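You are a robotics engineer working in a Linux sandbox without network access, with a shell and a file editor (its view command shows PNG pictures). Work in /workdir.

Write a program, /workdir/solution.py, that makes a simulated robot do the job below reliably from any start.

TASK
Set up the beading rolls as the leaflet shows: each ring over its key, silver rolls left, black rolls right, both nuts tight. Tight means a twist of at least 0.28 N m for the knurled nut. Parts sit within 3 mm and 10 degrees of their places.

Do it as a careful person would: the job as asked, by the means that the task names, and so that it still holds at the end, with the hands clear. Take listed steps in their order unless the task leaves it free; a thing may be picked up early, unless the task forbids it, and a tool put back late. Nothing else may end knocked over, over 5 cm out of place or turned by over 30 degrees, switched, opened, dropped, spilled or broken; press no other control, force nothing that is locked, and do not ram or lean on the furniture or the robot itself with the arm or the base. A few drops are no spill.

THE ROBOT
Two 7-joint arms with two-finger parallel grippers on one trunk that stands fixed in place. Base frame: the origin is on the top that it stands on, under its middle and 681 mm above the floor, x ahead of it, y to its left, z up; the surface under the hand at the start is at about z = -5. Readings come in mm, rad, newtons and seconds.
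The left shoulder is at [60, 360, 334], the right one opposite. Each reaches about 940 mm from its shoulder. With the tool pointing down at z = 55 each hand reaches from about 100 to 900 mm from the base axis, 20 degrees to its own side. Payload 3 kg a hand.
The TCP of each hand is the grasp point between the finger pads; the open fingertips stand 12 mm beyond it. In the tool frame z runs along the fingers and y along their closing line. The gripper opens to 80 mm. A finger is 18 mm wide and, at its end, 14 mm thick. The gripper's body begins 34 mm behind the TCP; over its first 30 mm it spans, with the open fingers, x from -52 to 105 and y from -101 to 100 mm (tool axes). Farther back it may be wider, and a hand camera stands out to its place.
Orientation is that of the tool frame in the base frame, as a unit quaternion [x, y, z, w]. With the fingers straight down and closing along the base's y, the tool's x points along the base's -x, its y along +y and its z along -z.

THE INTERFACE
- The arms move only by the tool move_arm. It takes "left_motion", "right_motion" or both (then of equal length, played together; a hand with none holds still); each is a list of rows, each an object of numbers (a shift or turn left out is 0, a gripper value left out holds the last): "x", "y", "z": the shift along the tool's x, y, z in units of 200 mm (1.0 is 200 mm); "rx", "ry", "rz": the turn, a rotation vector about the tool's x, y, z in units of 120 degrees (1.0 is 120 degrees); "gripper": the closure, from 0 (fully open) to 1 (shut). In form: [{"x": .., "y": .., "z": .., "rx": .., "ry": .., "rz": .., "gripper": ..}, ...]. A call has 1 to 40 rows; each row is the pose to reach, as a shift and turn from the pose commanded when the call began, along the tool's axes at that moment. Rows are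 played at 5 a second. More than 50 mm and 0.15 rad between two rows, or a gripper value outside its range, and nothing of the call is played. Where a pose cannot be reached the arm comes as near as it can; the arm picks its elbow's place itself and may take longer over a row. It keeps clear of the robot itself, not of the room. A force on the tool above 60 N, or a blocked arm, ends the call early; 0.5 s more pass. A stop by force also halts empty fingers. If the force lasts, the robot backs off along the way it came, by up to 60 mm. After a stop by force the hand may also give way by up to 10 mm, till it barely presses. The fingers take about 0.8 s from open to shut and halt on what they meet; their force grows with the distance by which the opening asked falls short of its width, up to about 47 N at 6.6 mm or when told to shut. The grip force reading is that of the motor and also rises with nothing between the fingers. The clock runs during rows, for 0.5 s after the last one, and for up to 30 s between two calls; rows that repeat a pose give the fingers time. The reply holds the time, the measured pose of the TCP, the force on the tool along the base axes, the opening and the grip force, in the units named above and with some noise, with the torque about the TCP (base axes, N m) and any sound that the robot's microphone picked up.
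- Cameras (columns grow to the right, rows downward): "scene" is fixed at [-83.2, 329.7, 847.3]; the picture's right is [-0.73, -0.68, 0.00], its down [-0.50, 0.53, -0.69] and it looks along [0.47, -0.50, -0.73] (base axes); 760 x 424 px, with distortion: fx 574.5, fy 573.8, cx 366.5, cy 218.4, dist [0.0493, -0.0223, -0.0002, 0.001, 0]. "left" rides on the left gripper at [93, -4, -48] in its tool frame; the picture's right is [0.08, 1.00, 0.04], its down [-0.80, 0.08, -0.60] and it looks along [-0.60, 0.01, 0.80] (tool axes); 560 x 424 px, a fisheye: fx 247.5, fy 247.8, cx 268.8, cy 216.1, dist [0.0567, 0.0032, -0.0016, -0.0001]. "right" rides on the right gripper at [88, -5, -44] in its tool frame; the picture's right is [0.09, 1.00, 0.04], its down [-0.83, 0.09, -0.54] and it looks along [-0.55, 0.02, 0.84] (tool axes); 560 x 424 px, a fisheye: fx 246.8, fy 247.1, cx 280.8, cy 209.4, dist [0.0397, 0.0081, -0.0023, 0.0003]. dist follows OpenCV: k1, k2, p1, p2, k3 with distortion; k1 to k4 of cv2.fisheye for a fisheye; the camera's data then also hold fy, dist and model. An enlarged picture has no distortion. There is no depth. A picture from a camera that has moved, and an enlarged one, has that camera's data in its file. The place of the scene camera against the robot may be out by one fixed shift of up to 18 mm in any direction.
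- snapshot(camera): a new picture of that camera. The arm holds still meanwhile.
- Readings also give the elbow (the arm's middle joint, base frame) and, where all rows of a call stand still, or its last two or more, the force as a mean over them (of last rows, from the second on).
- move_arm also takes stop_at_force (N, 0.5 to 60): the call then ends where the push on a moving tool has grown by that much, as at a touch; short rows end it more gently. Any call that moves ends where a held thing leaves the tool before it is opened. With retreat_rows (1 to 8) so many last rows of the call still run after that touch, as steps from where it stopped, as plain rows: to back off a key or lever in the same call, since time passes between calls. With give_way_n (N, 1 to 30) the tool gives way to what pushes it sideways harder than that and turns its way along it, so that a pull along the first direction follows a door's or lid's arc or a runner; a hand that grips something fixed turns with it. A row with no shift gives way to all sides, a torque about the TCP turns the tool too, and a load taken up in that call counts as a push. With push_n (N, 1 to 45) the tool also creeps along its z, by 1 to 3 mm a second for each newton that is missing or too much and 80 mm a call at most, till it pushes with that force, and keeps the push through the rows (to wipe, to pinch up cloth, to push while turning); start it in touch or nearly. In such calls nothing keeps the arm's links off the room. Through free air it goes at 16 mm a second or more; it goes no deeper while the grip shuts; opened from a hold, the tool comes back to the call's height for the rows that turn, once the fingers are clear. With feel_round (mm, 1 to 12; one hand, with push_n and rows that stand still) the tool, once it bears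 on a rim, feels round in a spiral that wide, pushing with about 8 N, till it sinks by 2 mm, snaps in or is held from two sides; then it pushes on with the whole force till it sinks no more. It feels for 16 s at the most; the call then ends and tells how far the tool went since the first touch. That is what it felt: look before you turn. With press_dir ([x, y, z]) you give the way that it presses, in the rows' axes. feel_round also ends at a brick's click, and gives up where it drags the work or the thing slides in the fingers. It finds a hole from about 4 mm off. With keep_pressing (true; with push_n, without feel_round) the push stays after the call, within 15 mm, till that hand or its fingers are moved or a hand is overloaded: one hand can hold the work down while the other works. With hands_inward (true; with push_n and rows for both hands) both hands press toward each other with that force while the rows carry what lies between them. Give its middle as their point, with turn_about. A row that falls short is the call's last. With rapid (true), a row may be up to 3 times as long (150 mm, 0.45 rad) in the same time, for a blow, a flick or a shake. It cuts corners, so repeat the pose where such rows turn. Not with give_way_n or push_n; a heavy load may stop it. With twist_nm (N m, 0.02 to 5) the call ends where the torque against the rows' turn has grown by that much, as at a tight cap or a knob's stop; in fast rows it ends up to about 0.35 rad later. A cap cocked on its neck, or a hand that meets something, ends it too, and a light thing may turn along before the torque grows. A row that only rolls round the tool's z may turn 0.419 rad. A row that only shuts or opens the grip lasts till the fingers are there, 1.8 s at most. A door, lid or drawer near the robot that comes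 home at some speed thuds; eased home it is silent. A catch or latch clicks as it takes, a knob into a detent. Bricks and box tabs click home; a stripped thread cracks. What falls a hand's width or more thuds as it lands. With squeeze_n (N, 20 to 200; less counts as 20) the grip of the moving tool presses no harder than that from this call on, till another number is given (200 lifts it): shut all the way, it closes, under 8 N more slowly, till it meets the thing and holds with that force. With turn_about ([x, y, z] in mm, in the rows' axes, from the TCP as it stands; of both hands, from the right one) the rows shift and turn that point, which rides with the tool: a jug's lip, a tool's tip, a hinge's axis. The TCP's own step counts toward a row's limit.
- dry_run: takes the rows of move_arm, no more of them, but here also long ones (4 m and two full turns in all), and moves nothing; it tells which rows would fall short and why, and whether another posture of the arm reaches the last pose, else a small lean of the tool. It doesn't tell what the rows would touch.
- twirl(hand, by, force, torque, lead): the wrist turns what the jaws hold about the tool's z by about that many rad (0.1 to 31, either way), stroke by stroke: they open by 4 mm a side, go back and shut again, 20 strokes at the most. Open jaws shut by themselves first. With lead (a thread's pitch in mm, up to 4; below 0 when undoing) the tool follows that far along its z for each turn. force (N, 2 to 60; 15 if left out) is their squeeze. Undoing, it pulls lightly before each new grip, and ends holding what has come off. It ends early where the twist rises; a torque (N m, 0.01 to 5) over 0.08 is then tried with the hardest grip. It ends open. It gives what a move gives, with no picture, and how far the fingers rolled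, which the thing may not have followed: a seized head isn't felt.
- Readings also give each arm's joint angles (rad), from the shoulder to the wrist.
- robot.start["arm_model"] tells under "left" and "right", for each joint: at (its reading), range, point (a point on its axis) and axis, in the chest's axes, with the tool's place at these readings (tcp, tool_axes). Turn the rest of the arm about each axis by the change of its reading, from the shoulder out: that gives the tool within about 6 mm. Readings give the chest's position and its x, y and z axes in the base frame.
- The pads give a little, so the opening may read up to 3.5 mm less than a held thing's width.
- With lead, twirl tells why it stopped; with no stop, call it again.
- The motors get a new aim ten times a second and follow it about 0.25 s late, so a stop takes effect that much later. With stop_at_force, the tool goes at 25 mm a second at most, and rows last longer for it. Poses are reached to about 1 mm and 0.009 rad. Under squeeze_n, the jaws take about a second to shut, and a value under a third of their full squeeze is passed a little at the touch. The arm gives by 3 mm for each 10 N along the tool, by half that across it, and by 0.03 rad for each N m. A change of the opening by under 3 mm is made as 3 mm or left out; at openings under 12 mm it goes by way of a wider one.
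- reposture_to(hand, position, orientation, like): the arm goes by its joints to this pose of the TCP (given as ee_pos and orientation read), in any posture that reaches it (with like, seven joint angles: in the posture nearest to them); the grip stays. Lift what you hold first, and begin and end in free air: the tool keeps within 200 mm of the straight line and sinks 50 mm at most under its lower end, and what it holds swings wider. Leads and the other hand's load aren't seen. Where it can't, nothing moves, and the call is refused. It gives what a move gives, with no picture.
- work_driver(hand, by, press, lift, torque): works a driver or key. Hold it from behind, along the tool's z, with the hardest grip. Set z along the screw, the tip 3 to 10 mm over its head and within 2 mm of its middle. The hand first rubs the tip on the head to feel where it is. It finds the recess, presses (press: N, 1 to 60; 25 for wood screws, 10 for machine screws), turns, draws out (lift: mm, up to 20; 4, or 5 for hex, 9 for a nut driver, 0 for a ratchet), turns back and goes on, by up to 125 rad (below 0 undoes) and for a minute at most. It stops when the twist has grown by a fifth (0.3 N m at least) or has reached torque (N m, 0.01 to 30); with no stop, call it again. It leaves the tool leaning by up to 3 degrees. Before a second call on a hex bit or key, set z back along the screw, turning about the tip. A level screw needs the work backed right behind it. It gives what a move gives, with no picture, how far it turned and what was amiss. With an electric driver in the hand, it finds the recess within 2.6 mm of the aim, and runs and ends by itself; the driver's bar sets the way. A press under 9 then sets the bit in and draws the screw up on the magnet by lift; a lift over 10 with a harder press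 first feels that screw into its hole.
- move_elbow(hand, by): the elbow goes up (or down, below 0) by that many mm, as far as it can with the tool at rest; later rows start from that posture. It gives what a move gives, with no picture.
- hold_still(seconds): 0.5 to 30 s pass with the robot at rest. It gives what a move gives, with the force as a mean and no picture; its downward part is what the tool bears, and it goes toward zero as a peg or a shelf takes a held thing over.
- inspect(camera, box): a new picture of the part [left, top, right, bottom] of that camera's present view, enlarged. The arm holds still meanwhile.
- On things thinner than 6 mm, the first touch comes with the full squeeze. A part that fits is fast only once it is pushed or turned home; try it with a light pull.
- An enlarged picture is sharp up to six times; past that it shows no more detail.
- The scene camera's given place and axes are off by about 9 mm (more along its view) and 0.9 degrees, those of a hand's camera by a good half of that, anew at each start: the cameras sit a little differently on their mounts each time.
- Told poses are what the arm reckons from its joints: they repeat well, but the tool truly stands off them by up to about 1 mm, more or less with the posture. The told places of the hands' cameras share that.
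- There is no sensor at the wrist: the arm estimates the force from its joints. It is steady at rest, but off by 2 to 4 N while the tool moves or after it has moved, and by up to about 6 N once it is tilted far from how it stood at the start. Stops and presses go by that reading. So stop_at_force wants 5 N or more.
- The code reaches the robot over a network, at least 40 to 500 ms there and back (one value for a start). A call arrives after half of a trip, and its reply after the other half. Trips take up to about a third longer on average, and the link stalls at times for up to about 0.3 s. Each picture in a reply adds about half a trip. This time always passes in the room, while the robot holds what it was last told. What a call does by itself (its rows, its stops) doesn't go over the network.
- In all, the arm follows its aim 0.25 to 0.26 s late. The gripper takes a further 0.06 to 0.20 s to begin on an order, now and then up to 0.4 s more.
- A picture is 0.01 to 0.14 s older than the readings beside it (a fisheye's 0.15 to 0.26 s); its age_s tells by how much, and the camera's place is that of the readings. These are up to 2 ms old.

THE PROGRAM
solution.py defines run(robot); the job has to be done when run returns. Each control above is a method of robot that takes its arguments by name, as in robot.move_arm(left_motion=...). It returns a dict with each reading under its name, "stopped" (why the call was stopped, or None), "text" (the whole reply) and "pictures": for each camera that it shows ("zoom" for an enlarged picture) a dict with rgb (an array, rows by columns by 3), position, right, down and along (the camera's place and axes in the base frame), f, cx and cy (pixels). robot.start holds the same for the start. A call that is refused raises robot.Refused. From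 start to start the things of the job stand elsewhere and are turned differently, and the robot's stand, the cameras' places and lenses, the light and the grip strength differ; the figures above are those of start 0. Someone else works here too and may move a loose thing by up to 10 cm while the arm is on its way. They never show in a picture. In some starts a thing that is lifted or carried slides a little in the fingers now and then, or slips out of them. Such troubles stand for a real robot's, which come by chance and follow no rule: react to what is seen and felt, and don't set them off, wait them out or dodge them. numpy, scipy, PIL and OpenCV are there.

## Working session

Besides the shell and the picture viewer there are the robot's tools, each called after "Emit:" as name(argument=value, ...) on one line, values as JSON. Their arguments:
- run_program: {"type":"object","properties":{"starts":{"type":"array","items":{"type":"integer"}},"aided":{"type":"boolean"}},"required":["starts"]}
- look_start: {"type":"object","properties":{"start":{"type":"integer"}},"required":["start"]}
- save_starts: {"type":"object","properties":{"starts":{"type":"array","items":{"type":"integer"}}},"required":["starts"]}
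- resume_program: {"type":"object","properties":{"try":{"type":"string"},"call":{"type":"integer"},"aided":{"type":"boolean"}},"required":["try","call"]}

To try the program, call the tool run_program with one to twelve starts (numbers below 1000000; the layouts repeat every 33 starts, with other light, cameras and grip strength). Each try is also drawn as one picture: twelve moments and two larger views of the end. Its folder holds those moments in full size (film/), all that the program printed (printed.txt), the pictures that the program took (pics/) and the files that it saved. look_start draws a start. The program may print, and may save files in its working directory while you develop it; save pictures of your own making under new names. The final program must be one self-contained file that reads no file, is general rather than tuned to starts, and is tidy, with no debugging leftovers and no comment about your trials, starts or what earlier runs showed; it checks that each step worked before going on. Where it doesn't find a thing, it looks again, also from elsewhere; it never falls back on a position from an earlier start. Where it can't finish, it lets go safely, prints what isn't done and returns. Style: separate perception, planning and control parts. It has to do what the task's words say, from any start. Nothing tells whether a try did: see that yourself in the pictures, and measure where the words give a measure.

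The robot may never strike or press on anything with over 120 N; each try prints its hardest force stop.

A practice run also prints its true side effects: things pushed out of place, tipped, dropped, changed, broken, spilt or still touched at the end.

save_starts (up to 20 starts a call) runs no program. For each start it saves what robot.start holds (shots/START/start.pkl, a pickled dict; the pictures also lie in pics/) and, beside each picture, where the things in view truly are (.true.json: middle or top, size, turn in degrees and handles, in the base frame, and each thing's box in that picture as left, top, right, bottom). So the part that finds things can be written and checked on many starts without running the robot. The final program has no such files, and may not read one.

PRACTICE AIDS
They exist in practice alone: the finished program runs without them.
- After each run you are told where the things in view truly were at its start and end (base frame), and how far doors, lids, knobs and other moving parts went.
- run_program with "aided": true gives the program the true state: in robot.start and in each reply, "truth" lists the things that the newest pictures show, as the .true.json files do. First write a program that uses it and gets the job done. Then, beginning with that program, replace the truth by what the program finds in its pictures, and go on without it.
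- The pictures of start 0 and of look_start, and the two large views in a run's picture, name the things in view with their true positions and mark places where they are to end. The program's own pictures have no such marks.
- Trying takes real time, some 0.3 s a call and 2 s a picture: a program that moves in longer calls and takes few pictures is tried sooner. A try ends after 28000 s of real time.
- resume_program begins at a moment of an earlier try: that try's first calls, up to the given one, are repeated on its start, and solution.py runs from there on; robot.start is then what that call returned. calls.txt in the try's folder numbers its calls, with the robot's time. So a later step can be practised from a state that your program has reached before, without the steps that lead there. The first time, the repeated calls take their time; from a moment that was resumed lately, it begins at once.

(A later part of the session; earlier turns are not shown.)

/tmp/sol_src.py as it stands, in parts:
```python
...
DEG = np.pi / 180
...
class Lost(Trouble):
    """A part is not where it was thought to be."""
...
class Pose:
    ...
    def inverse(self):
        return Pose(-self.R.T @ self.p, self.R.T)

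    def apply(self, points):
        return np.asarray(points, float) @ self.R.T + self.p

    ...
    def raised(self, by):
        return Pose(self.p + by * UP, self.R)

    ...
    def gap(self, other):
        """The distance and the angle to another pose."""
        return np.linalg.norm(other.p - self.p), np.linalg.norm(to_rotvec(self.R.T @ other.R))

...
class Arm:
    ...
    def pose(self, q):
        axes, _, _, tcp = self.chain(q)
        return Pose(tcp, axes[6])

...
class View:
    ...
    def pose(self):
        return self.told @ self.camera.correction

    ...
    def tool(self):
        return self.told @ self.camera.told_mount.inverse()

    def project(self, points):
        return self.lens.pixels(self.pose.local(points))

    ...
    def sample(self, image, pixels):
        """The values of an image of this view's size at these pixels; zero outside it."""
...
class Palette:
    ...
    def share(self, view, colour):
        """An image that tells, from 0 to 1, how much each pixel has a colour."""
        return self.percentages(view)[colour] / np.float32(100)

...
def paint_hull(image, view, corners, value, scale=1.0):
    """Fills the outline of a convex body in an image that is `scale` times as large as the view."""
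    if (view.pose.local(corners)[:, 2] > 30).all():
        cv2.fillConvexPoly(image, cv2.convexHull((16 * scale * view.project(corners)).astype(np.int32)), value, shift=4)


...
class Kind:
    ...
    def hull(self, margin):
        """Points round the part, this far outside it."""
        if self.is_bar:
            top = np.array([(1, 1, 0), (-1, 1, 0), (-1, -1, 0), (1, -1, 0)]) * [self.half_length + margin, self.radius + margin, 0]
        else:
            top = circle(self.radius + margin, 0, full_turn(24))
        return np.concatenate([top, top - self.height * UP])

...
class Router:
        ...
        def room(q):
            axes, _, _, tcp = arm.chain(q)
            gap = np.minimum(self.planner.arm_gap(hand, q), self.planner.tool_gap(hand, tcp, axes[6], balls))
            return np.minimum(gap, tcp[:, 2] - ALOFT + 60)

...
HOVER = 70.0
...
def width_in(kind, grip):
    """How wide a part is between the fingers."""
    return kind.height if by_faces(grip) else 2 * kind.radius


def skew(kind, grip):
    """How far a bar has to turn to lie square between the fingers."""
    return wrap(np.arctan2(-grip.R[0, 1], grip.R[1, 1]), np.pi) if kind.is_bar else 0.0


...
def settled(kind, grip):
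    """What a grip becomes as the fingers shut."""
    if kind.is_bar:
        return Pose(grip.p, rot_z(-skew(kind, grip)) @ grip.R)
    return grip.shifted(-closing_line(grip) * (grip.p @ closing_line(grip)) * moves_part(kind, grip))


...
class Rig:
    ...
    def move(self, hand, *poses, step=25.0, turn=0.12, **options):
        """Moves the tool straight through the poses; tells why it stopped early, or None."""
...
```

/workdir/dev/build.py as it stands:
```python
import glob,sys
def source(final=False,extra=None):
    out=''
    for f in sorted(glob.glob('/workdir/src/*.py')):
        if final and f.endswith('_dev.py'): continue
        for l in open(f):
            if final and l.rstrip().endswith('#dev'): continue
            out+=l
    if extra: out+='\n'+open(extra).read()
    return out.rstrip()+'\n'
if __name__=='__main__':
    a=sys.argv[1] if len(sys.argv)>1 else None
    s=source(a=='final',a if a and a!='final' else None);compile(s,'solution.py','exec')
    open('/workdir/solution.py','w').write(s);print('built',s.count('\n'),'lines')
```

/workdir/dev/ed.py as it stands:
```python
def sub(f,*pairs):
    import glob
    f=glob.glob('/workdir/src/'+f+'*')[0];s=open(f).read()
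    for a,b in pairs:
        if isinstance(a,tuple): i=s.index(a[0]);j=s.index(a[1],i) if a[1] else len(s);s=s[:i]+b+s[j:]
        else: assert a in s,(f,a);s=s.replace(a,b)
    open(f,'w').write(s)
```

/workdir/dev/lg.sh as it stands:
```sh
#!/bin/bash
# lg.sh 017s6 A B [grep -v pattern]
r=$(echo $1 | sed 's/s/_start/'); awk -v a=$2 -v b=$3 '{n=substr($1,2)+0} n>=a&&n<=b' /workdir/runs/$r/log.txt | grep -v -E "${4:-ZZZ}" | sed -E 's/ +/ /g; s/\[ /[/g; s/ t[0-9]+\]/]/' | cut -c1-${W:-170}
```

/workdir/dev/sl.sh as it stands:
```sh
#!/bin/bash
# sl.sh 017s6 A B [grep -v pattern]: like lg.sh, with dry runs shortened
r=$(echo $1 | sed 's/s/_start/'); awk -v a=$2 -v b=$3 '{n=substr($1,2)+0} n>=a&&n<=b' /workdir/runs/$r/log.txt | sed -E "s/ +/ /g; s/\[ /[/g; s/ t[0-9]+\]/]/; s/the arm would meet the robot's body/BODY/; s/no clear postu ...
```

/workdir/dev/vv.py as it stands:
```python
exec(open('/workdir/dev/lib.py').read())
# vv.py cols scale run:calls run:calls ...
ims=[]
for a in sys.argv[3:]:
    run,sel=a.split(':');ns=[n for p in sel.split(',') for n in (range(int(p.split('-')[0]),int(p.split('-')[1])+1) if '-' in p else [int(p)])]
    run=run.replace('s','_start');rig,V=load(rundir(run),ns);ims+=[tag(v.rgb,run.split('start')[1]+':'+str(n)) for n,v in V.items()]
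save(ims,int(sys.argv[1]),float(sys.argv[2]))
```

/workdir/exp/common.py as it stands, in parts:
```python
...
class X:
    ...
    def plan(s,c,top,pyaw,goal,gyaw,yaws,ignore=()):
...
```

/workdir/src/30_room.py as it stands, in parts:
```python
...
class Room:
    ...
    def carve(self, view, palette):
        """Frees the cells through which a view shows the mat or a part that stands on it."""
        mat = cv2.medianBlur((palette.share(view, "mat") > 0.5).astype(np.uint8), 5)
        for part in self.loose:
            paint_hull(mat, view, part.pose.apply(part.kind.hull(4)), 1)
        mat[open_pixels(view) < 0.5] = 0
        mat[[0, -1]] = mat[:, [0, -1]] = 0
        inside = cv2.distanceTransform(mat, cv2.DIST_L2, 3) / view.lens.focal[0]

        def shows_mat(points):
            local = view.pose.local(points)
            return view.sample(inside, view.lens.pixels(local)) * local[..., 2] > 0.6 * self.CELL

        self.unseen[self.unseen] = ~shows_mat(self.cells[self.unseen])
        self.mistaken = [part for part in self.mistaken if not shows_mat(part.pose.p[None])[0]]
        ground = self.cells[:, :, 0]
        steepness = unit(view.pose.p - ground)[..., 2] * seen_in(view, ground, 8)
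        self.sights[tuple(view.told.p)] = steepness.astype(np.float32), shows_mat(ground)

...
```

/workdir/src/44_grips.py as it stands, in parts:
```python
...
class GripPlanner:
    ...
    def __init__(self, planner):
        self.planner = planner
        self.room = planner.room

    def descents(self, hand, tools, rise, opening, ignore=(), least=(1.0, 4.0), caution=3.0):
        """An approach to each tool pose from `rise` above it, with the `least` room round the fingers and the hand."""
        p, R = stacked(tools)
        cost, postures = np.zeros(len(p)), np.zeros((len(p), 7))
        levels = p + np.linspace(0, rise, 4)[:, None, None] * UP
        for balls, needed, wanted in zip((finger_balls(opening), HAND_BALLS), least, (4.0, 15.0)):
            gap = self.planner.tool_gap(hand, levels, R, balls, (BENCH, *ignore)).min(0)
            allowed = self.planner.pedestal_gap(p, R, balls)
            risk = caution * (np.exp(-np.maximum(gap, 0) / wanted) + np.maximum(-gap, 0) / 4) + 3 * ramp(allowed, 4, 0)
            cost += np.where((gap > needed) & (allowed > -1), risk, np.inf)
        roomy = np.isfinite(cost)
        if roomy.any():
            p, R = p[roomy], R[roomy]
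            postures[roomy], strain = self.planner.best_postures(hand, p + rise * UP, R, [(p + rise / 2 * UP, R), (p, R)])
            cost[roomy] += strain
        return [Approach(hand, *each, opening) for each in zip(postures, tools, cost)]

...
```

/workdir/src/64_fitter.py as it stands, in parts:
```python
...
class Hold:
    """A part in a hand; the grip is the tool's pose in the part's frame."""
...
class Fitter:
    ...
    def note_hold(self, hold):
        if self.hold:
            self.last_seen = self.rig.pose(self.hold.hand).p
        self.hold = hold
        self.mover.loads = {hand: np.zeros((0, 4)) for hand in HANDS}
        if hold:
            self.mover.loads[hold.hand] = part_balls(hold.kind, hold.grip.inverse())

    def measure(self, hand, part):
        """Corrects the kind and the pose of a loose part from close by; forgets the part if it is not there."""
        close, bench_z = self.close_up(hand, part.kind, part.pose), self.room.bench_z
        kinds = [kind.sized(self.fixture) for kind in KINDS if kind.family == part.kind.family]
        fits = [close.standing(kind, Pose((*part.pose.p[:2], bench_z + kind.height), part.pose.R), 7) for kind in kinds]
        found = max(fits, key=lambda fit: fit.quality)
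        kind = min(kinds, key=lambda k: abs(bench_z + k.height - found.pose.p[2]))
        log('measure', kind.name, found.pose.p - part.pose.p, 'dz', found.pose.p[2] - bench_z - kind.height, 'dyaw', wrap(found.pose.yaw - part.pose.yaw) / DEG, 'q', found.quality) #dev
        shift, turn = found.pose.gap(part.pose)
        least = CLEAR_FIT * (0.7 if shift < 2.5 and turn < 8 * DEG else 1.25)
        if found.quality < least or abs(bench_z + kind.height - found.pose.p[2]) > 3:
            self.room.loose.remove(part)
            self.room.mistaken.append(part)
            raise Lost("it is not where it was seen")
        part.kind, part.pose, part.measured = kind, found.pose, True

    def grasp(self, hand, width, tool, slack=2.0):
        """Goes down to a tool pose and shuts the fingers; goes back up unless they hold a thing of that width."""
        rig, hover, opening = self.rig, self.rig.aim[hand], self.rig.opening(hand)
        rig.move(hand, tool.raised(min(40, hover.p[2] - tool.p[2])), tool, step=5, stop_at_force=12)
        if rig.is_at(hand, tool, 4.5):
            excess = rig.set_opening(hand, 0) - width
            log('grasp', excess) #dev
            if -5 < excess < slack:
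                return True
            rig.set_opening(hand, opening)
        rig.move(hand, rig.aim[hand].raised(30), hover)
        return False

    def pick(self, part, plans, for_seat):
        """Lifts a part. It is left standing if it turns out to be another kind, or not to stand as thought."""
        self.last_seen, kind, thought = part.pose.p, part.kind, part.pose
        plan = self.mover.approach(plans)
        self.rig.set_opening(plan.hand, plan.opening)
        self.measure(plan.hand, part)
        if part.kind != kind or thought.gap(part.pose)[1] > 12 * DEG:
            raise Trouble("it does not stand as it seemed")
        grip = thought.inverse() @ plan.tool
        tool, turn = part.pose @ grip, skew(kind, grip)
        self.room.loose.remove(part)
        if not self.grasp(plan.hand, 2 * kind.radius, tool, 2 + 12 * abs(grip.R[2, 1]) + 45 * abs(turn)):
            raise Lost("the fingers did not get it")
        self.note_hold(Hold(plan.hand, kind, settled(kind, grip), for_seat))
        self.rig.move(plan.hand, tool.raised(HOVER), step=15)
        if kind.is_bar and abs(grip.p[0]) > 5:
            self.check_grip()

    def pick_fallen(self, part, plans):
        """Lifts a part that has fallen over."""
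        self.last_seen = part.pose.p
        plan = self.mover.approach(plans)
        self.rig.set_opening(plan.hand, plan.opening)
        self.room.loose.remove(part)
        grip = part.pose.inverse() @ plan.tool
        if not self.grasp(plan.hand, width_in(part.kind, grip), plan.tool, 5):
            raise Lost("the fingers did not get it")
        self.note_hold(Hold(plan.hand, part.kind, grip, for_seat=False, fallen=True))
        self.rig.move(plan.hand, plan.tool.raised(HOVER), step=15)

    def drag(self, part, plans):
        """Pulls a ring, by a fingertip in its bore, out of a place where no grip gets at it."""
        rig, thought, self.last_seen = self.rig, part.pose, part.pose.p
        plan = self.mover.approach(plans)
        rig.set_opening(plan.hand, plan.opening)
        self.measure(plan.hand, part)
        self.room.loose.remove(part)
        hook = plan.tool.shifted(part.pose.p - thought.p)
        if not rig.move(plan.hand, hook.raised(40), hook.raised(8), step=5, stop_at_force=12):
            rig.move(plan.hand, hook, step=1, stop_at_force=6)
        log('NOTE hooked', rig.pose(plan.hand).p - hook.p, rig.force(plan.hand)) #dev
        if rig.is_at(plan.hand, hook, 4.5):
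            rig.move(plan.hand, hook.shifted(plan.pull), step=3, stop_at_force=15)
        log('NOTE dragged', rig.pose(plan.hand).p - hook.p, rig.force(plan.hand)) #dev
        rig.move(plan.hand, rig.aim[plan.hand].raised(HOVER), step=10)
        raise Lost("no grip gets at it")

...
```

View /workdir/view/m.png

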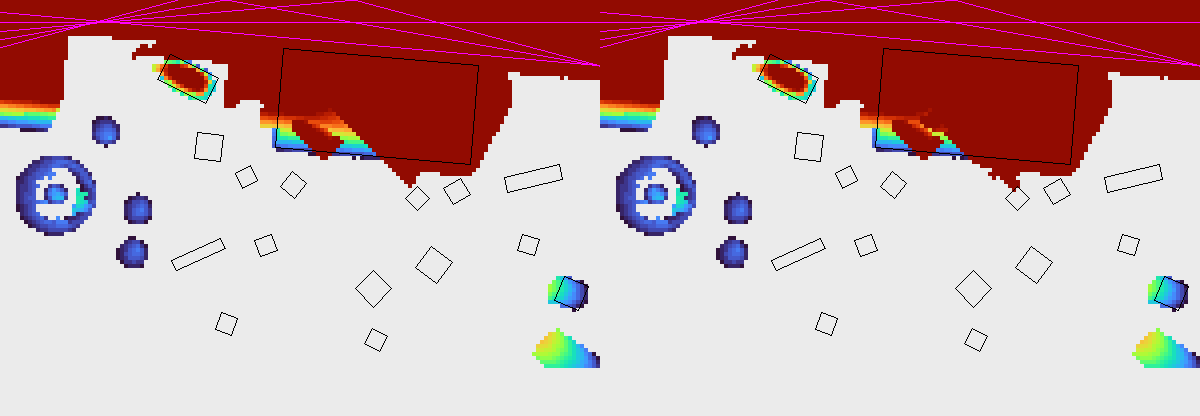

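```bash
cd /workdir; cat > /tmp/e.py <<'E'
exec(open('/workdir/dev/ed.py').read())
sub('30',('''"""Frees the cells through which a view shows the mat or a part that stands on it."""
        mat = cv2.medianBlur((palette.share(view, "mat") > 0.5).astype(np.uint8), 5)
        for part in self.loose:
            paint_hull(mat, view, part.pose.apply(part.kind.hull(4)), 1)
''','''"""Frees the cells through which a view shows the mat, or a part as far as the mat shows round it."""
        bare = cv2.medianBlur((palette.share(view, "mat") > 0.5).astype(np.uint8), 5)
        mat = bare.copy()
        for part in self.loose:
            rim = part.pose.apply(part.kind.hull(6))
            rim = rim[view.sample(bare, view.project(rim)) > 0]
            if len(rim) > 2:
                paint_hull(mat, view, rim, 1)
'''))
sub('44',('''        self.room = planner.room

    def descents''','''        self.room = planner.room
        self.failed = []

    def failure_cost(self, tool):
        """Grows with each failed grasp that was much like this tool pose, so that others get their turn."""
        gaps = (tool.gap(failed) for failed in self.failed)
        return sum(3 * np.exp(-(distance / 20) ** 2 - (angle / (30 * DEG)) ** 2) for distance, angle in gaps)

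    def descents'''),
('cost, postures = np.zeros(len(p)), np.zeros((len(p), 7))','cost, postures = np.array([self.failure_cost(tool) for tool in tools], float), np.zeros((len(p), 7))'))
sub('64',('''        rig.move(hand, rig.aim[hand].raised(30), hover)
        return False
''','''        rig.move(hand, rig.aim[hand].raised(30), hover)
        return False

    def lift(self, part, hold, tool, slack):
        """Takes a loose part off the bench from a tool pose."""
        self.room.loose.remove(part)
        if not self.grasp(hold.hand, width_in(part.kind, hold.grip), tool, slack):
            self.grips.failed.append(tool)
            raise Lost("the fingers did not get it")
        self.note_hold(hold)
        self.rig.move(hold.hand, tool.raised(HOVER), step=15)
'''),
(('''        tool, turn = part.pose @ grip, skew(kind, grip)''','''        if kind.is_bar and abs(grip.p[0]) > 5'''),'''        slack = 2 + 12 * abs(grip.R[2, 1]) + 45 * abs(skew(kind, grip))
        self.lift(part, Hold(plan.hand, kind, settled(kind, grip), for_seat), part.pose @ grip, slack)
'''),
(('''        self.room.loose.remove(part)
        grip = part.pose.inverse() @ plan.tool''','''
    def drag('''),'''        grip = part.pose.inverse() @ plan.tool
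        self.lift(part, Hold(plan.hand, part.kind, grip, for_seat=False, fallen=True), plan.tool, 5)
'''))
E
python3 /tmp/e.py; python3 dev/build.py; sed -n 50,100p src/64_fitter.py
```

```text
built 3120 lines
            self.room.mistaken.append(part)
            raise Lost("it is not where it was seen")
        part.kind, part.pose, part.measured = kind, found.pose, True

    def grasp(self, hand, width, tool, slack=2.0):
        """Goes down to a tool pose and shuts the fingers; goes back up unless they hold a thing of that width."""
        rig, hover, opening = self.rig, self.rig.aim[hand], self.rig.opening(hand)
        rig.move(hand, tool.raised(min(40, hover.p[2] - tool.p[2])), tool, step=5, stop_at_force=12)
        if rig.is_at(hand, tool, 4.5):
            excess = rig.set_opening(hand, 0) - width
            log('grasp', excess) #dev
            if -5 < excess < slack:
                return True
            rig.set_opening(hand, opening)
        rig.move(hand, rig.aim[hand].raised(30), hover)
        return False

    def lift(self, part, hold, tool, slack):
        """Takes a loose part off the bench from a tool pose."""
        self.room.loose.remove(part)
        if not self.grasp(hold.hand, width_in(part.kind, hold.grip), tool, slack):
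            self.grips.failed.append(tool)
            raise Lost("the fingers did not get it")
        self.note_hold(hold)
        self.rig.move(hold.hand, tool.raised(HOVER), step=15)

    def pick(self, part, plans, for_seat):
        """Lifts a part. It is left standing if it turns out to be another kind, or not to stand as thought."""
        self.last_seen, kind, thought = part.pose.p, part.kind, part.pose
        plan = self.mover.approach(plans)
        self.rig.set_opening(plan.hand, plan.opening)
        self.measure(plan.hand, part)
        if part.kind != kind or thought.gap(part.pose)[1] > 12 * DEG:
            raise Trouble("it does not stand as it seemed")
        grip = thought.inverse() @ plan.tool
        slack = 2 + 12 * abs(grip.R[2, 1]) + 45 * abs(skew(kind, grip))
        self.lift(part, Hold(plan.hand, kind, settled(kind, grip), for_seat), part.pose @ grip, slack)
        if kind.is_bar and abs(grip.p[0]) > 5:
            self.check_grip()

    def pick_fallen(self, part, plans):
        """Lifts a part that has fallen over."""
        self.last_seen = part.pose.p
        plan = self.mover.approach(plans)
        self.rig.set_opening(plan.hand, plan.opening)
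        grip = part.pose.inverse() @ plan.tool
        self.lift(part, Hold(plan.hand, part.kind, grip, for_seat=False, fallen=True), plan.tool, 5)

    def drag(self, part, plans):
        """Pulls a ring, by a fingertip in its bore, out of a place where no grip gets at it."""
        rig, thought, self.last_seen = self.rig, part.pose, part.pose.p
```

Emit:
run_program(starts=[171,197,165,191,192,194,166,189])

```text
start 171: the program ran to its end; ended at 1070 s after 460 calls; force stops 0; side effects: none; picture: runs/042_start171/film.png
truly, at the start (base frame, mm): long spacer middle [364.0, -557.0, 8.0], turned -142.0 degrees; triple ridged roll middle [317.0, -287.0, 8.0], turned -9.0 degrees; short spacer middle [393.0, 70.0, 3.0], turned 71.0 degrees; twin ridged roll middle [412.0, -315.0, 10.0], turned 39.0 degrees; brass bush middle [429.0, -497.0, 3.0], turned 27.0 degrees; long spacer middle [205.0, 183.0, 8.0], turned 55.0 degrees; triple grooved roll middle [560.0, 144.0, 8.0], turned 151.0 degrees; short spacer middle [205.0, -86.0, 3.0], turned 62.0 degrees; twin grooved roll middle [218.0, -477.0, 10.0], turned 49.0 degrees; brass bush middle [466.0, 164.0, 3.0], turned 7.0 degrees; steady bridge middle [108.0, -218.0, 3.0], turned -94.0 degrees; rim guide middle [200.0, 293.0, 10.0], turned -5.0 degrees; knurled nut middle [120.0, -38.0, 4.0], turned -13.0 degrees; knurled nut middle [395.0, -428.0, 4.0], turned 0.0 degrees; leaflet middle [622.0, -132.0, 130.0], turned -89.0 degrees; deionised water jug middle [568.0, -621.0, 138.0], turned 23.0 degrees
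truly, at the end (base frame, mm): long spacer middle [333.0, -153.0, 30.0], turned -91.0 degrees; triple ridged roll middle [333.0, -73.0, 57.0], turned -90.0 degrees; short spacer middle [333.0, -72.0, 78.0], turned -90.0 degrees; twin ridged roll middle [332.0, -72.0, 101.0], turned -90.0 degrees; brass bush middle [333.0, -153.0, 125.0], turned -90.0 degrees; long spacer middle [333.0, -72.0, 30.0], turned -91.0 degrees; triple grooved roll middle [332.0, -153.0, 57.0], turned -89.0 degrees; short spacer middle [333.0, -153.0, 78.0], turned -89.0 degrees; twin grooved roll middle [332.0, -153.0, 101.0], turned -89.0 degrees; brass bush middle [332.0, -73.0, 125.0], turned -90.0 degrees; steady bridge middle [333.0, -113.0, 141.0], turned 90.0 degrees; rim guide middle [271.0, -112.0, 32.0], turned 90.0 degrees; knurled nut middle [333.0, -153.0, 158.0], turned 123.0 degrees; knurled nut middle [333.0, -72.0, 158.0], turned -155.0 degrees; leaflet middle [622.0, -132.0, 130.0], turned -89.0 degrees
The roll set is assembled.

start 197: the program ran to its end; ended at 1399 s after 559 calls; force stops 0; side effects: none; picture: runs/042_start197/film.png
truly, at the start (base frame, mm): long spacer middle [403.0, 24.0, 3.0], turned -64.0 degrees; triple ridged roll middle [463.0, 99.0, 3.0], turned -7.0 degrees; short spacer middle [77.0, -235.0, -1.0], turned 63.0 degrees; twin ridged roll middle [170.0, -626.0, 5.0], turned 157.0 degrees; brass bush middle [374.0, -397.0, -1.0], turned -59.0 degrees; long spacer middle [360.0, -318.0, 3.0], turned -47.0 degrees; triple grooved roll middle [178.0, -230.0, 3.0], turned 45.0 degrees; short spacer middle [266.0, -540.0, -1.0], turned 163.0 degrees; twin grooved roll middle [227.0, -351.0, 5.0], turned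 143.0 degrees; brass bush middle [387.0, -70.0, -1.0], turned 50.0 degrees; steady bridge middle [400.0, -550.0, -1.0], turned 103.0 degrees; rim guide middle [248.0, 120.0, 5.0], turned 114.0 degrees; knurled nut middle [266.0, -15.0, 0.0], turned -160.0 degrees; knurled nut middle [109.0, 64.0, 0.0], turned 71.0 degrees; spray bottle middle [599.0, 141.0, 121.0], turned -116.0 degrees; leaflet middle [544.0, -237.0, 109.0], turned -95.0 degrees
truly, at the end (base frame, mm): long spacer middle [288.0, -181.0, 24.0], turned -95.0 degrees; triple ridged roll middle [288.0, -180.0, 49.0], turned -96.0 degrees; twin ridged roll middle [288.0, -180.0, 91.0], turned -94.0 degrees; brass bush middle [282.0, -250.0, 113.0], turned -94.0 degrees; long spacer middle [283.0, -250.0, 24.0], turned -96.0 degrees; triple grooved roll middle [282.0, -250.0, 49.0], turned -95.0 degrees; twin grooved roll middle [282.0, -250.0, 91.0], turned -94.0 degrees; brass bush middle [288.0, -181.0, 113.0], turned -94.0 degrees; steady bridge middle [286.0, -215.0, 128.0], turned -95.0 degrees; rim guide middle [231.0, -210.0, 26.0], turned -95.0 degrees; knurled nut middle [288.0, -180.0, 144.0], turned 97.0 degrees; knurled nut middle [282.0, -250.0, 144.0], turned -109.0 degrees; leaflet middle [544.0, -237.0, 109.0], turned -95.0 degrees
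The roll set is assembled.

start 165: the program ran to its end; ended at 1246 s after 463 calls; force stops 0; side effects: none; picture: runs/042_start165/film.png
truly, at the start (base frame, mm): long spacer middle [451.0, 177.0, 7.0], turned 20.0 degrees; triple ridged roll middle [467.0, -402.0, 7.0], turned -20.0 degrees; short spacer middle [415.0, -321.0, 3.0], turned 150.0 degrees; twin ridged roll middle [305.0, -292.0, 9.0], turned 4.0 degrees; brass bush middle [281.0, -412.0, 3.0], turned 80.0 degrees; long spacer middle [164.0, -109.0, 7.0], turned 125.0 degrees; triple grooved roll middle [492.0, 98.0, 7.0], turned 103.0 degrees; short spacer middle [151.0, 142.0, 3.0], turned -84.0 degrees; twin grooved roll middle [384.0, 83.0, 9.0], turned -33.0 degrees; brass bush middle [424.0, -47.0, 3.0], turned -140.0 degrees; steady bridge middle [346.0, -574.0, 3.0], turned 25.0 degrees; rim guide middle [436.0, 255.0, 9.0], turned -34.0 degrees; knurled nut middle [240.0, -163.0, 4.0], turned -114.0 degrees; knurled nut middle [189.0, -378.0, 4.0], turned 69.0 degrees; spray bottle middle [643.0, 244.0, 123.0], turned -114.0 degrees; leaflet middle [638.0, -113.0, 117.0], turned -85.0 degrees
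truly, at the end (base frame, mm): long spacer middle [330.0, -91.0, 27.0], turned -88.0 degrees; triple ridged roll middle [330.0, -91.0, 51.0], turned -88.0 degrees; short spacer middle [330.0, -91.0, 70.0], turned -86.0 degrees; twin ridged roll middle [330.0, -91.0, 90.0], turned -90.0 degrees; brass bush middle [334.0, -162.0, 111.0], turned -87.0 degrees; long spacer middle [334.0, -162.0, 27.0], turned -89.0 degrees; triple grooved roll middle [334.0, -162.0, 51.0], turned -87.0 degrees; twin grooved roll middle [334.0, -162.0, 90.0], turned -87.0 degrees; brass bush middle [330.0, -91.0, 111.0], turned -87.0 degrees; steady bridge middle [333.0, -126.0, 126.0], turned 93.0 degrees; rim guide middle [277.0, -129.0, 29.0], turned -87.0 degrees; knurled nut middle [330.0, -91.0, 141.0], turned -172.0 degrees; knurled nut middle [334.0, -162.0, 141.0], turned -39.0 degrees
The roll set is assembled.

start 191: the program ran to its end; ended at 1284 s after 452 calls; force stops 0; side effects: none; picture: runs/042_start191/film.png
truly, at the start (base frame, mm): long spacer middle [268.0, 271.0, 6.0], turned -165.0 degrees; triple ridged roll middle [198.0, -219.0, 6.0], turned -116.0 degrees; short spacer middle [464.0, 8.0, 1.0], turned 17.0 degrees; twin ridged roll middle [279.0, -204.0, 8.0], turned -137.0 degrees; brass bush middle [454.0, 393.0, 1.0], turned 134.0 degrees; long spacer middle [166.0, 149.0, 6.0], turned 33.0 degrees; triple grooved roll middle [144.0, 73.0, 6.0], turned 143.0 degrees; short spacer middle [160.0, -29.0, 1.0], turned 72.0 degrees; twin grooved roll middle [303.0, 132.0, 8.0], turned -58.0 degrees; brass bush middle [185.0, -127.0, 1.0], turned 163.0 degrees; steady bridge middle [360.0, -424.0, 1.0], turned -101.0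 degrees; rim guide middle [587.0, 318.0, 8.0], turned 111.0 degrees; knurled nut middle [423.0, -138.0, 2.0], turned -10.0 degrees; knurled nut middle [382.0, -252.0, 2.0], turned 108.0 degrees; plastic cup middle [436.0, 247.0, 46.0], turned -147.0 degrees; leaflet middle [634.0, -93.0, 137.0], turned -95.0 degrees
truly, at the end (base frame, mm): long spacer middle [335.0, -15.0, 28.0], turned -88.0 degrees; triple ridged roll middle [335.0, -15.0, 54.0], turned -90.0 degrees; short spacer middle [335.0, -15.0, 75.0], turned -92.0 degrees; twin ridged roll middle [335.0, -15.0, 97.0], turned -91.0 degrees; brass bush middle [333.0, -90.0, 120.0], turned -91.0 degrees; triple grooved roll middle [334.0, -90.0, 54.0], turned -92.0 degrees; twin grooved roll middle [334.0, -90.0, 97.0], turned -91.0 degrees; brass bush middle [334.0, -15.0, 120.0], turned -91.0 degrees; steady bridge middle [335.0, -53.0, 136.0], turned 89.0 degrees; rim guide middle [276.0, -52.0, 30.0], turned -91.0 degrees; knurled nut middle [334.0, -90.0, 153.0], turned -24.0 degrees; knurled nut middle [335.0, -15.0, 153.0], turned 1.0 degrees
The roll set is assembled.

start 192: the program ran to its end; ended at 1477 s after 616 calls; force stops 0; side effects: none; picture: runs/042_start192/film.png
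truly, at the start (base frame, mm): long spacer middle [638.0, 229.0, 13.0], turned 126.0 degrees; triple ridged roll middle [454.0, -259.0, 13.0], turned 62.0 degrees; short spacer middle [558.0, 239.0, 8.0], turned -148.0 degrees; twin ridged roll middle [316.0, 108.0, 15.0], turned 13.0 degrees; brass bush middle [238.0, -243.0, 8.0], turned 164.0 degrees; long spacer middle [556.0, -6.0, 13.0], turned 30.0 degrees; triple grooved roll middle [482.0, 17.0, 13.0], turned -161.0 degrees; short spacer middle [544.0, -312.0, 8.0], turned 148.0 degrees; twin grooved roll middle [244.0, -78.0, 15.0], turned -61.0 degrees; brass bush middle [490.0, -200.0, 8.0], turned 3.0 degrees; steady bridge middle [414.0, -420.0, 8.0], turned 99.0 degrees; rim guide middle [437.0, 332.0, 15.0], turned 57.0 degrees; knurled nut middle [497.0, -444.0, 9.0], turned -88.0 degrees; knurled nut middle [188.0, 254.0, 9.0], turned -74.0 degrees
truly, at the end (base frame, mm): 
The roll set is assembled.

start 194: the program ran to its end; ended at 1376 s after 543 calls; force stops 0; side effects: none; picture: runs/042_start194/film.png
truly, at the start (base frame, mm): long spacer middle [473.0, 333.0, 2.0], turned 41.0 degrees; triple ridged roll middle [81.0, 128.0, 2.0], turned -167.0 degrees; short spacer middle [409.0, -195.0, -2.0], turned -64.0 degrees; twin ridged roll middle [394.0, -136.0, 4.0], turned -117.0 degrees; brass bush middle [225.0, 416.0, -2.0], turned 170.0 degrees; long spacer middle [142.0, -80.0, 2.0], turned -130.0 degrees; triple grooved roll middle [541.0, 243.0, 2.0], turned 58.0 degrees; short spacer middle [273.0, -308.0, -2.0], turned 102.0 degrees; twin grooved roll middle [252.0, -133.0, 4.0], turned -108.0 degrees; brass bush middle [218.0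, 235.0, -2.0], turned -21.0 degrees; steady bridge middle [468.0, -336.0, -2.0], turned 57.0 degrees; rim guide middle [394.0, 14.0, 4.0], turned 91.0 degrees; knurled nut middle [331.0, 253.0, -1.0], turned -174.0 degrees; knurled nut middle [211.0, -209.0, -1.0], turned -89.0 degrees; leaflet middle [578.0, -52.0, 117.0], turned -88.0 degrees; cup lid middle [458.0, 504.0, 3.0], turned 141.0 degrees
truly, at the end (base frame, mm): long spacer middle [292.0, 36.0, 23.0], turned -89.0 degrees; triple ridged roll middle [292.0, 36.0, 46.0], turned -91.0 degrees; twin ridged roll middle [292.0, 36.0, 87.0], turned -91.0 degrees; brass bush middle [292.0, -35.0, 108.0], turned -90.0 degrees; triple grooved roll middle [292.0, -35.0, 46.0], turned -91.0 degrees; twin grooved roll middle [292.0, -35.0, 87.0], turned -88.0 degrees; brass bush middle [292.0, 36.0, 108.0], turned -90.0 degrees; steady bridge middle [293.0, 0.0, 123.0], turned -91.0 degrees; rim guide middle [238.0, 1.0, 24.0], turned 90.0 degrees; knurled nut middle [293.0, 36.0, 138.0], turned -167.0 degrees; knurled nut middle [292.0, -35.0, 138.0], turned -140.0 degrees
The roll set is assembled.

start 166: the program ran to its end; ended at 1401 s after 586 calls; force stops 0; side effects: none; picture: runs/042_start166/film.png
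truly, at the start (base frame, mm): long spacer middle [174.0, 33.0, 11.0], turned -126.0 degrees; triple ridged roll middle [389.0, -437.0, 11.0], turned 152.0 degrees; short spacer middle [323.0, 94.0, 6.0], turned 168.0 degrees; twin ridged roll middle [323.0, -23.0, 14.0], turned 74.0 degrees; brass bush middle [497.0, -595.0, 6.0], turned 126.0 degrees; long spacer middle [171.0, -461.0, 11.0], turned -155.0 degrees; triple grooved roll middle [487.0, 28.0, 11.0], turned 39.0 degrees; short spacer middle [172.0, -322.0, 6.0], turned -23.0 degrees; twin grooved roll middle [275.0, -490.0, 14.0], turned -43.0 degrees; brass bush middle [249.0, -43.0, 6.0], turned -24.0 degrees; steady bridge middle [417.0, -663.0, 6.0], turned -1.0 degrees; rim guide middle [425.0, 195.0, 14.0], turned -172.0 degrees; knurled nut middle [120.0, -113.0, 7.0], turned 76.0 degrees; knurled nut middle [366.0, -510.0, 7.0], turned 97.0 degrees; leaflet middle [566.0, -244.0, 143.0], turned -76.0 degrees
truly, at the end (base frame, mm): long spacer middle [333.0, -194.0, 36.0], turned -84.0 degrees; triple ridged roll middle [333.0, -194.0, 66.0], turned -84.0 degrees; short spacer middle [333.0, -194.0, 90.0], turned 96.0 degrees; twin ridged roll middle [333.0, -194.0, 116.0], turned -85.0 degrees; brass bush middle [341.0, -266.0, 142.0], turned -84.0 degrees; long spacer middle [341.0, -267.0, 36.0], turned -87.0 degrees; triple grooved roll middle [341.0, -267.0, 66.0], turned -85.0 degrees; short spacer middle [341.0, -267.0, 90.0], turned -83.0 degrees; twin grooved roll middle [341.0, -267.0, 116.0], turned -84.0 degrees; brass bush middle [333.0, -194.0, 142.0], turned -83.0 degrees; steady bridge middle [337.0, -230.0, 160.0], turned 96.0 degrees; rim guide middle [281.0, -237.0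, 39.0], turned 96.0 degrees; knurled nut middle [333.0, -194.0, 180.0], turned -105.0 degrees; knurled nut middle [341.0, -267.0, 180.0], turned -58.0 degrees; leaflet middle [566.0, -244.0, 143.0], turned -76.0 degrees
The roll set is assembled.

start 189: the program ran to its end; ended at 1378 s after 683 calls; force stops 0; side effects: none; picture: runs/042_start189/film.png
truly, at the start (base frame, mm): long spacer middle [85.0, -151.0, 10.0], turned -25.0 degrees; triple ridged roll middle [358.0, -231.0, 10.0], turned 65.0 degrees; short spacer middle [231.0, -664.0, 5.0], turned 16.0 degrees; twin ridged roll middle [264.0, -271.0, 12.0], turned -119.0 degrees; brass bush middle [423.0, -335.0, 5.0], turned 1.0 degrees; long spacer middle [351.0, -418.0, 10.0], turned -125.0 degrees; triple grooved roll middle [208.0, -61.0, 10.0], turned -156.0 degrees; short spacer middle [239.0, -754.0, 5.0], turned -8.0 degrees; twin grooved roll middle [77.0, -557.0, 12.0], turned -120.0 degrees; brass bush middle [391.0, -687.0, 5.0], turned -85.0 degrees; steady bridge middle [322.0, -622.0, 5.0], turned -124.0 degrees; rim guide middle [258.0, -141.0, 12.0], turned 17.0 degrees; knurled nut middle [442.0, -127.0, 6.0], turned 87.0 degrees; knurled nut middle [116.0, -677.0, 6.0], turned -144.0 degrees; leaflet middle [547.0, -443.0, 132.0], turned -96.0 degrees; cup lid middle [436.0, 19.0, 9.0], turned 63.0 degrees
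truly, at the end (base frame, mm): long spacer middle [272.0, -406.0, 33.0], turned -93.0 degrees; triple ridged roll middle [273.0, -407.0, 60.0], turned -98.0 degrees; short spacer middle [265.0, -481.0, 81.0], turned -97.0 degrees; twin ridged roll middle [272.0, -407.0, 105.0], turned -95.0 degrees; brass bush middle [272.0, -407.0, 129.0], turned -95.0 degrees; long spacer middle [266.0, -481.0, 33.0], turned -95.0 degrees; triple grooved roll middle [265.0, -481.0, 60.0], turned -95.0 degrees; short spacer middle [272.0, -407.0, 81.0], turned -98.0 degrees; twin grooved roll middle [265.0, -481.0, 105.0], turned -95.0 degrees; brass bush middle [266.0, -481.0, 129.0], turned -95.0 degrees; steady bridge middle [269.0, -443.0, 146.0], turned -96.0 degrees; rim guide middle [212.0, -438.0, 35.0], turned -95.0 degrees; knurled nut middle [273.0, -407.0, 163.0], turned 91.0 degrees; knurled nut middle [266.0, -481.0, 163.0], turned -103.0 degrees
The roll set is assembled.
```

```bash
cd /workdir; python3 dev/sum.py 042 | cut -c1-260; grep -E "TROUBLE|NOTE|set down|left the tool|thud" runs/042_start166/log.txt | sed -E 's/ +/ /g' | cut -c1-200
```

```text
042_start165 t1246 The roll set is assembled.
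     |RigTwiGroRol: the part slipped out of the @260 |LefKnuNut: STOP 'stopped in row 3 (left hand): it sank and bears again, or i@369, STOP 'stopped in row 5 (left hand): the torque grew by the amount@376 |RigKnuNut: STOP 'stopped in row 3 (left hand): it san
042_start166 t1401 The roll set is assembled.
     |LefShoSpa: the part slipped out of the @219 |RigShoSpa: no hand can take it@263, NOTE hooked [ 0.73 -0.06  0.98] [-3.   0@270, NOTE dragged [ 38.33 -22.46   1.28] [-1.@271, no grip gets at it@272 |LefTwiRidRol: the part slipped out of the @326, NOTE exam
042_start171 t1070 The roll set is assembled.
     |LefTriRidRol: it does not stand as it seem@140 |SteBri: WAY FAILED left None (np.float64(13.9303@335, it has turned in the fingers@342 |LefKnuNut: STOP 'stopped in row 3 (right hand): it sank and bears again, or @371, STOP 'stopped in row 3 (right hand):
042_start189 t1378 The roll set is assembled.
     |RigTriGroRol: it does not stand as it seem@184 |LefShoSpa: NOTE take back@222 |RigShoSpa: the part slipped out of the @239, NOTE examined short spacer [ 236.74 -640@259, NOTE take back@278 |LefBraBus: it is not where it was seen@336 |LefKnuNut: STOP 'sto
042_start191 t1283 The roll set is assembled.
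     |RigTriGroRol: the fingers did not get it@168 |LefKnuNut: STOP 'stopped in row 3 (left hand): it sank and bears again, or i@365 |RigKnuNut: STOP 'stopped in row 3 (right hand): it sank and bears again, or @394, STOP 'stopped in row 29 (right hand): the to
042_start192 t1477 The roll set is assembled.
     |RigLonSpa: the part slipped out of the @130 |LefShoSpa: it does not stand as it seem@205 |LefKnuNut: STOP 'stopped in row 3 (right hand): it sank and bears again, or @363, STOP 'stopped in row 3 (right hand): the torque grew by the amoun@370 |RigKnuNut: 
042_start194 t1376 The roll set is assembled.
     |LefTriRidRol: NOTE take back@164 |LefShoSpa: the fingers did not get it@201 |LefBraBus: the part slipped out of the @307, it has turned in the fingers@329 |SteBri: the part slipped out of the @370x2, NOTE examined steady bridge [ 483.83 -33@399 |LefKnuNu
042_start197 t1398 The roll set is assembled.
     |LefLonSpa: it does not stand as it seem@102 |LefTriRidRol: the fingers did not get it@149, the part slipped out of the @162, NOTE examined triple ridged roll [452.49@188 |LefShoSpa: the part slipped out of the @244 |LefKnuNut: STOP 'stopped in row 3 (lef
[122 t210] move_arm {'heard': 'thud'}
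[149 t266] move_arm {'heard': 'thud'}
[187 t338] set down [ 0. 0.1 -0.35] 0.0 0.0 22.0
[218 t394] move_arm {'stopped': 'stopped in row 19 (left hand): the held thing left the tool', 'heard': 'thud'}
[219 t396] TROUBLE Slipped('the part slipped out of the fingers')
[263 t468] TROUBLE Blocked('no hand can take it')
[270 t513] NOTE hooked [ 0.73 -0.06 0.98] [-3. 0.2 0. ]
[271 t517] NOTE dragged [ 38.33 -22.46 1.28] [-1.7 -0.5 4.9]
[272 t519] TROUBLE Lost('no grip gets at it')
[294 t563] set down [ 0.1 -0.2 0.36] 0.0 0.0 21.0
[325 t616] move_arm {'stopped': 'stopped in row 4 (left hand): the held thing left the tool', 'heard': 'thud'}
[326 t617] TROUBLE Slipped('the part slipped out of the fingers')
[358 t673] NOTE examined twin ridged roll [320.49 -15.82 14.17] 4 False 0.78
[542 t1327] set down [ 0.35 -0.09 -0.69] 0.0 0.0 0.32
[552 t1342] move_arm {'stopped': 'stopped in row 5 (right hand): the held thing left the tool'}
[553 t1344] TROUBLE Slipped('the part slipped out of the fingers')
```

View /workdir/runs/042_start192/film.png

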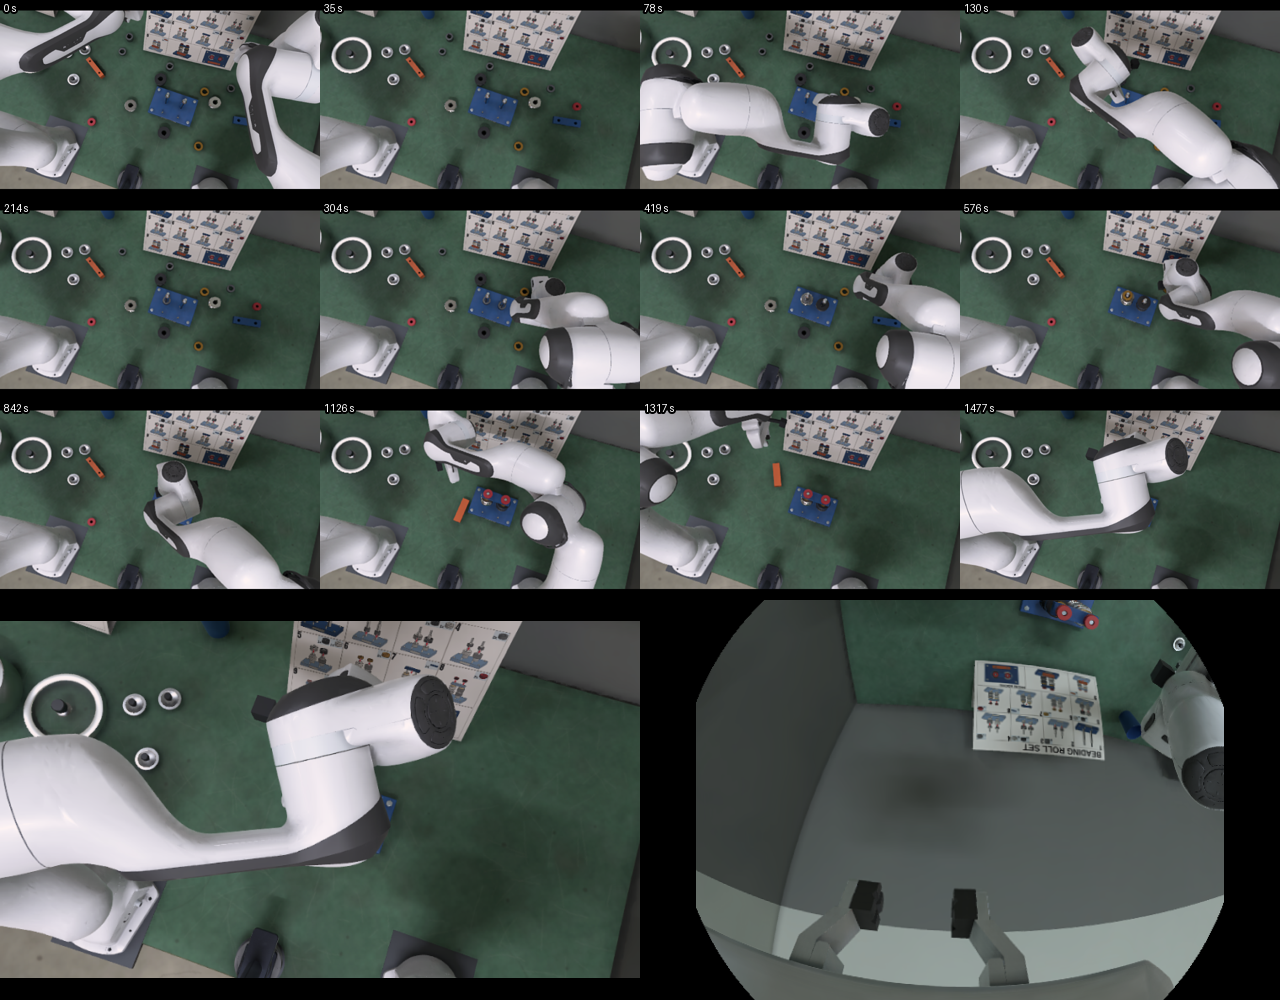

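```bash
cd /workdir; W=170 dev/sl.sh 042s166 205 245 "way|hop|approach|dry_run" | head -30; echo; W=170 dev/sl.sh 042s192 420 620 "way|hop|approach|dry_run" | head -70
```

```text
[208] SEATED right triple grooved roll [0.05 -0.48 0.56] q 0.53
[208] === SEAT left short spacer cpu 59.9
[213] measure short spacer [0.29 -0.19 -0.13] dz -0.13 dyaw 1.53 q 0.92
[215] grasp -0.66
[218] move_arm  row 19 (left hand): the held thing left the tool', 'heard': 'thud'}
[219] TROUBLE Slipped('the part slipped out of the fingers')
[223] stock short spacer [304.1 -61.34 15.31] -121.08 0.87 (0.88, -2.9, 1.36, 1, 1.0) True
[223] stock short spacer [171.9 -322.08 15.31] -112.79 0.84 (0.86, -2.5, 0.75, 1, 1.0) False
[228] measure short spacer [-0.36 -0.71 0. ] dz 0.0 dyaw -1.53 q 0.92
[230] grasp -0.66
[235] held [0.44 0.29 0.21] [-0.29 -0.21 -0. ] q 0.83
[237] slide [0.4 -0.44 -0.63] [1.1 -1.1 -0.1]
[238] slide [-0.3 -0.14 -0.43] [0.1 -0.6 -0.1]
[242] SEATED left short spacer [-0.64 -0.01 0.46] q 0.45
[242] === SEAT right short spacer cpu 64.31

[442] NOTE examined rim guide [311.4 53.89 15.68] 4 True 0.93
[450] grasp -0.72
[454] set down [0.2 0.64 0.09] 8.0 90.0 90.0
[456] TROUBLE Lost('it does not come to stand upright')
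[485] NOTE examined rim guide [421.67 158.34 15.68] 4 True 0.91
[490] grasp -0.1
[494] set down [-0.37 0.04 -0.75] 0.64 2.0 34.0
[496] TROUBLE Lost('it does not come to stand upright')
[503] stock rim guide [399.19 160.48 32.24] 38.27 0.79 (0.8, 1.8, 1.08, 1, 1.0) True
[511] measure rim guide [-0.12 0.13 -0.19] dz -0.19 dyaw 0.1 q 0.87
[513] grasp -0.1
[516] held [-0.43 -0.11 -0.16] [-0.03 -0.16 -0.12] q 0.93
[518] move_arm  row 12 (left hand): the held thing left the tool', 'heard': 'thud'}
[519] TROUBLE Slipped('the part slipped out of the fingers')
[539] NOTE examined rim guide [469.18 131.41 15.68] 4 True 0.88
[544] grasp -0.12
[549] set down [0.28 0.58 -0.84] 8.0 90.0 84.0
[551] TROUBLE Lost('it does not come to stand upright')
[571] NOTE examined rim guide [439.64 158.38 15.68] 4 True 0.91
[579] grasp -0.1
[583] set down [-0.87 -0.26 -0.65] 0.64 2.0 34.0
[585] TROUBLE Lost('it does not come to stand upright')
[592] stock rim guide [398.65 158.59 32.24] 39.72 0.66 (0.68, 3.7, 1.08, 1, 1.0) True
[597] measure rim guide [0.32 0.78 -0.44] dz -0.44 dyaw 0.2 q 0.86
[599] grasp -0.1
[602] held [-0.49 -0.14 -0.25] [0.29 -0.19 0.19] q 0.93
[607] held [-0.03 -0.11 -0.06] [-0.42 0.12 -0.31] q 0.93
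[607] tip [-0.63 -0.13 0. ] 0.27
[609] slide [0.37 -0.14 0.43] [1.1 -1.2 0.9]
[610] slide [-0.23 -0.24 0.63] [1.1 0.2 1.6]
[614] SEATED rim guide [-0.31 -0.26 0.37] q 0.95
[616] real 1472.66 cpu 83.49
```

```bash
cd /workdir; python3 dev/vv.py 3 0.8 042s166:213,228,242 042s192:597,607,614
```

```text
(no output)
```

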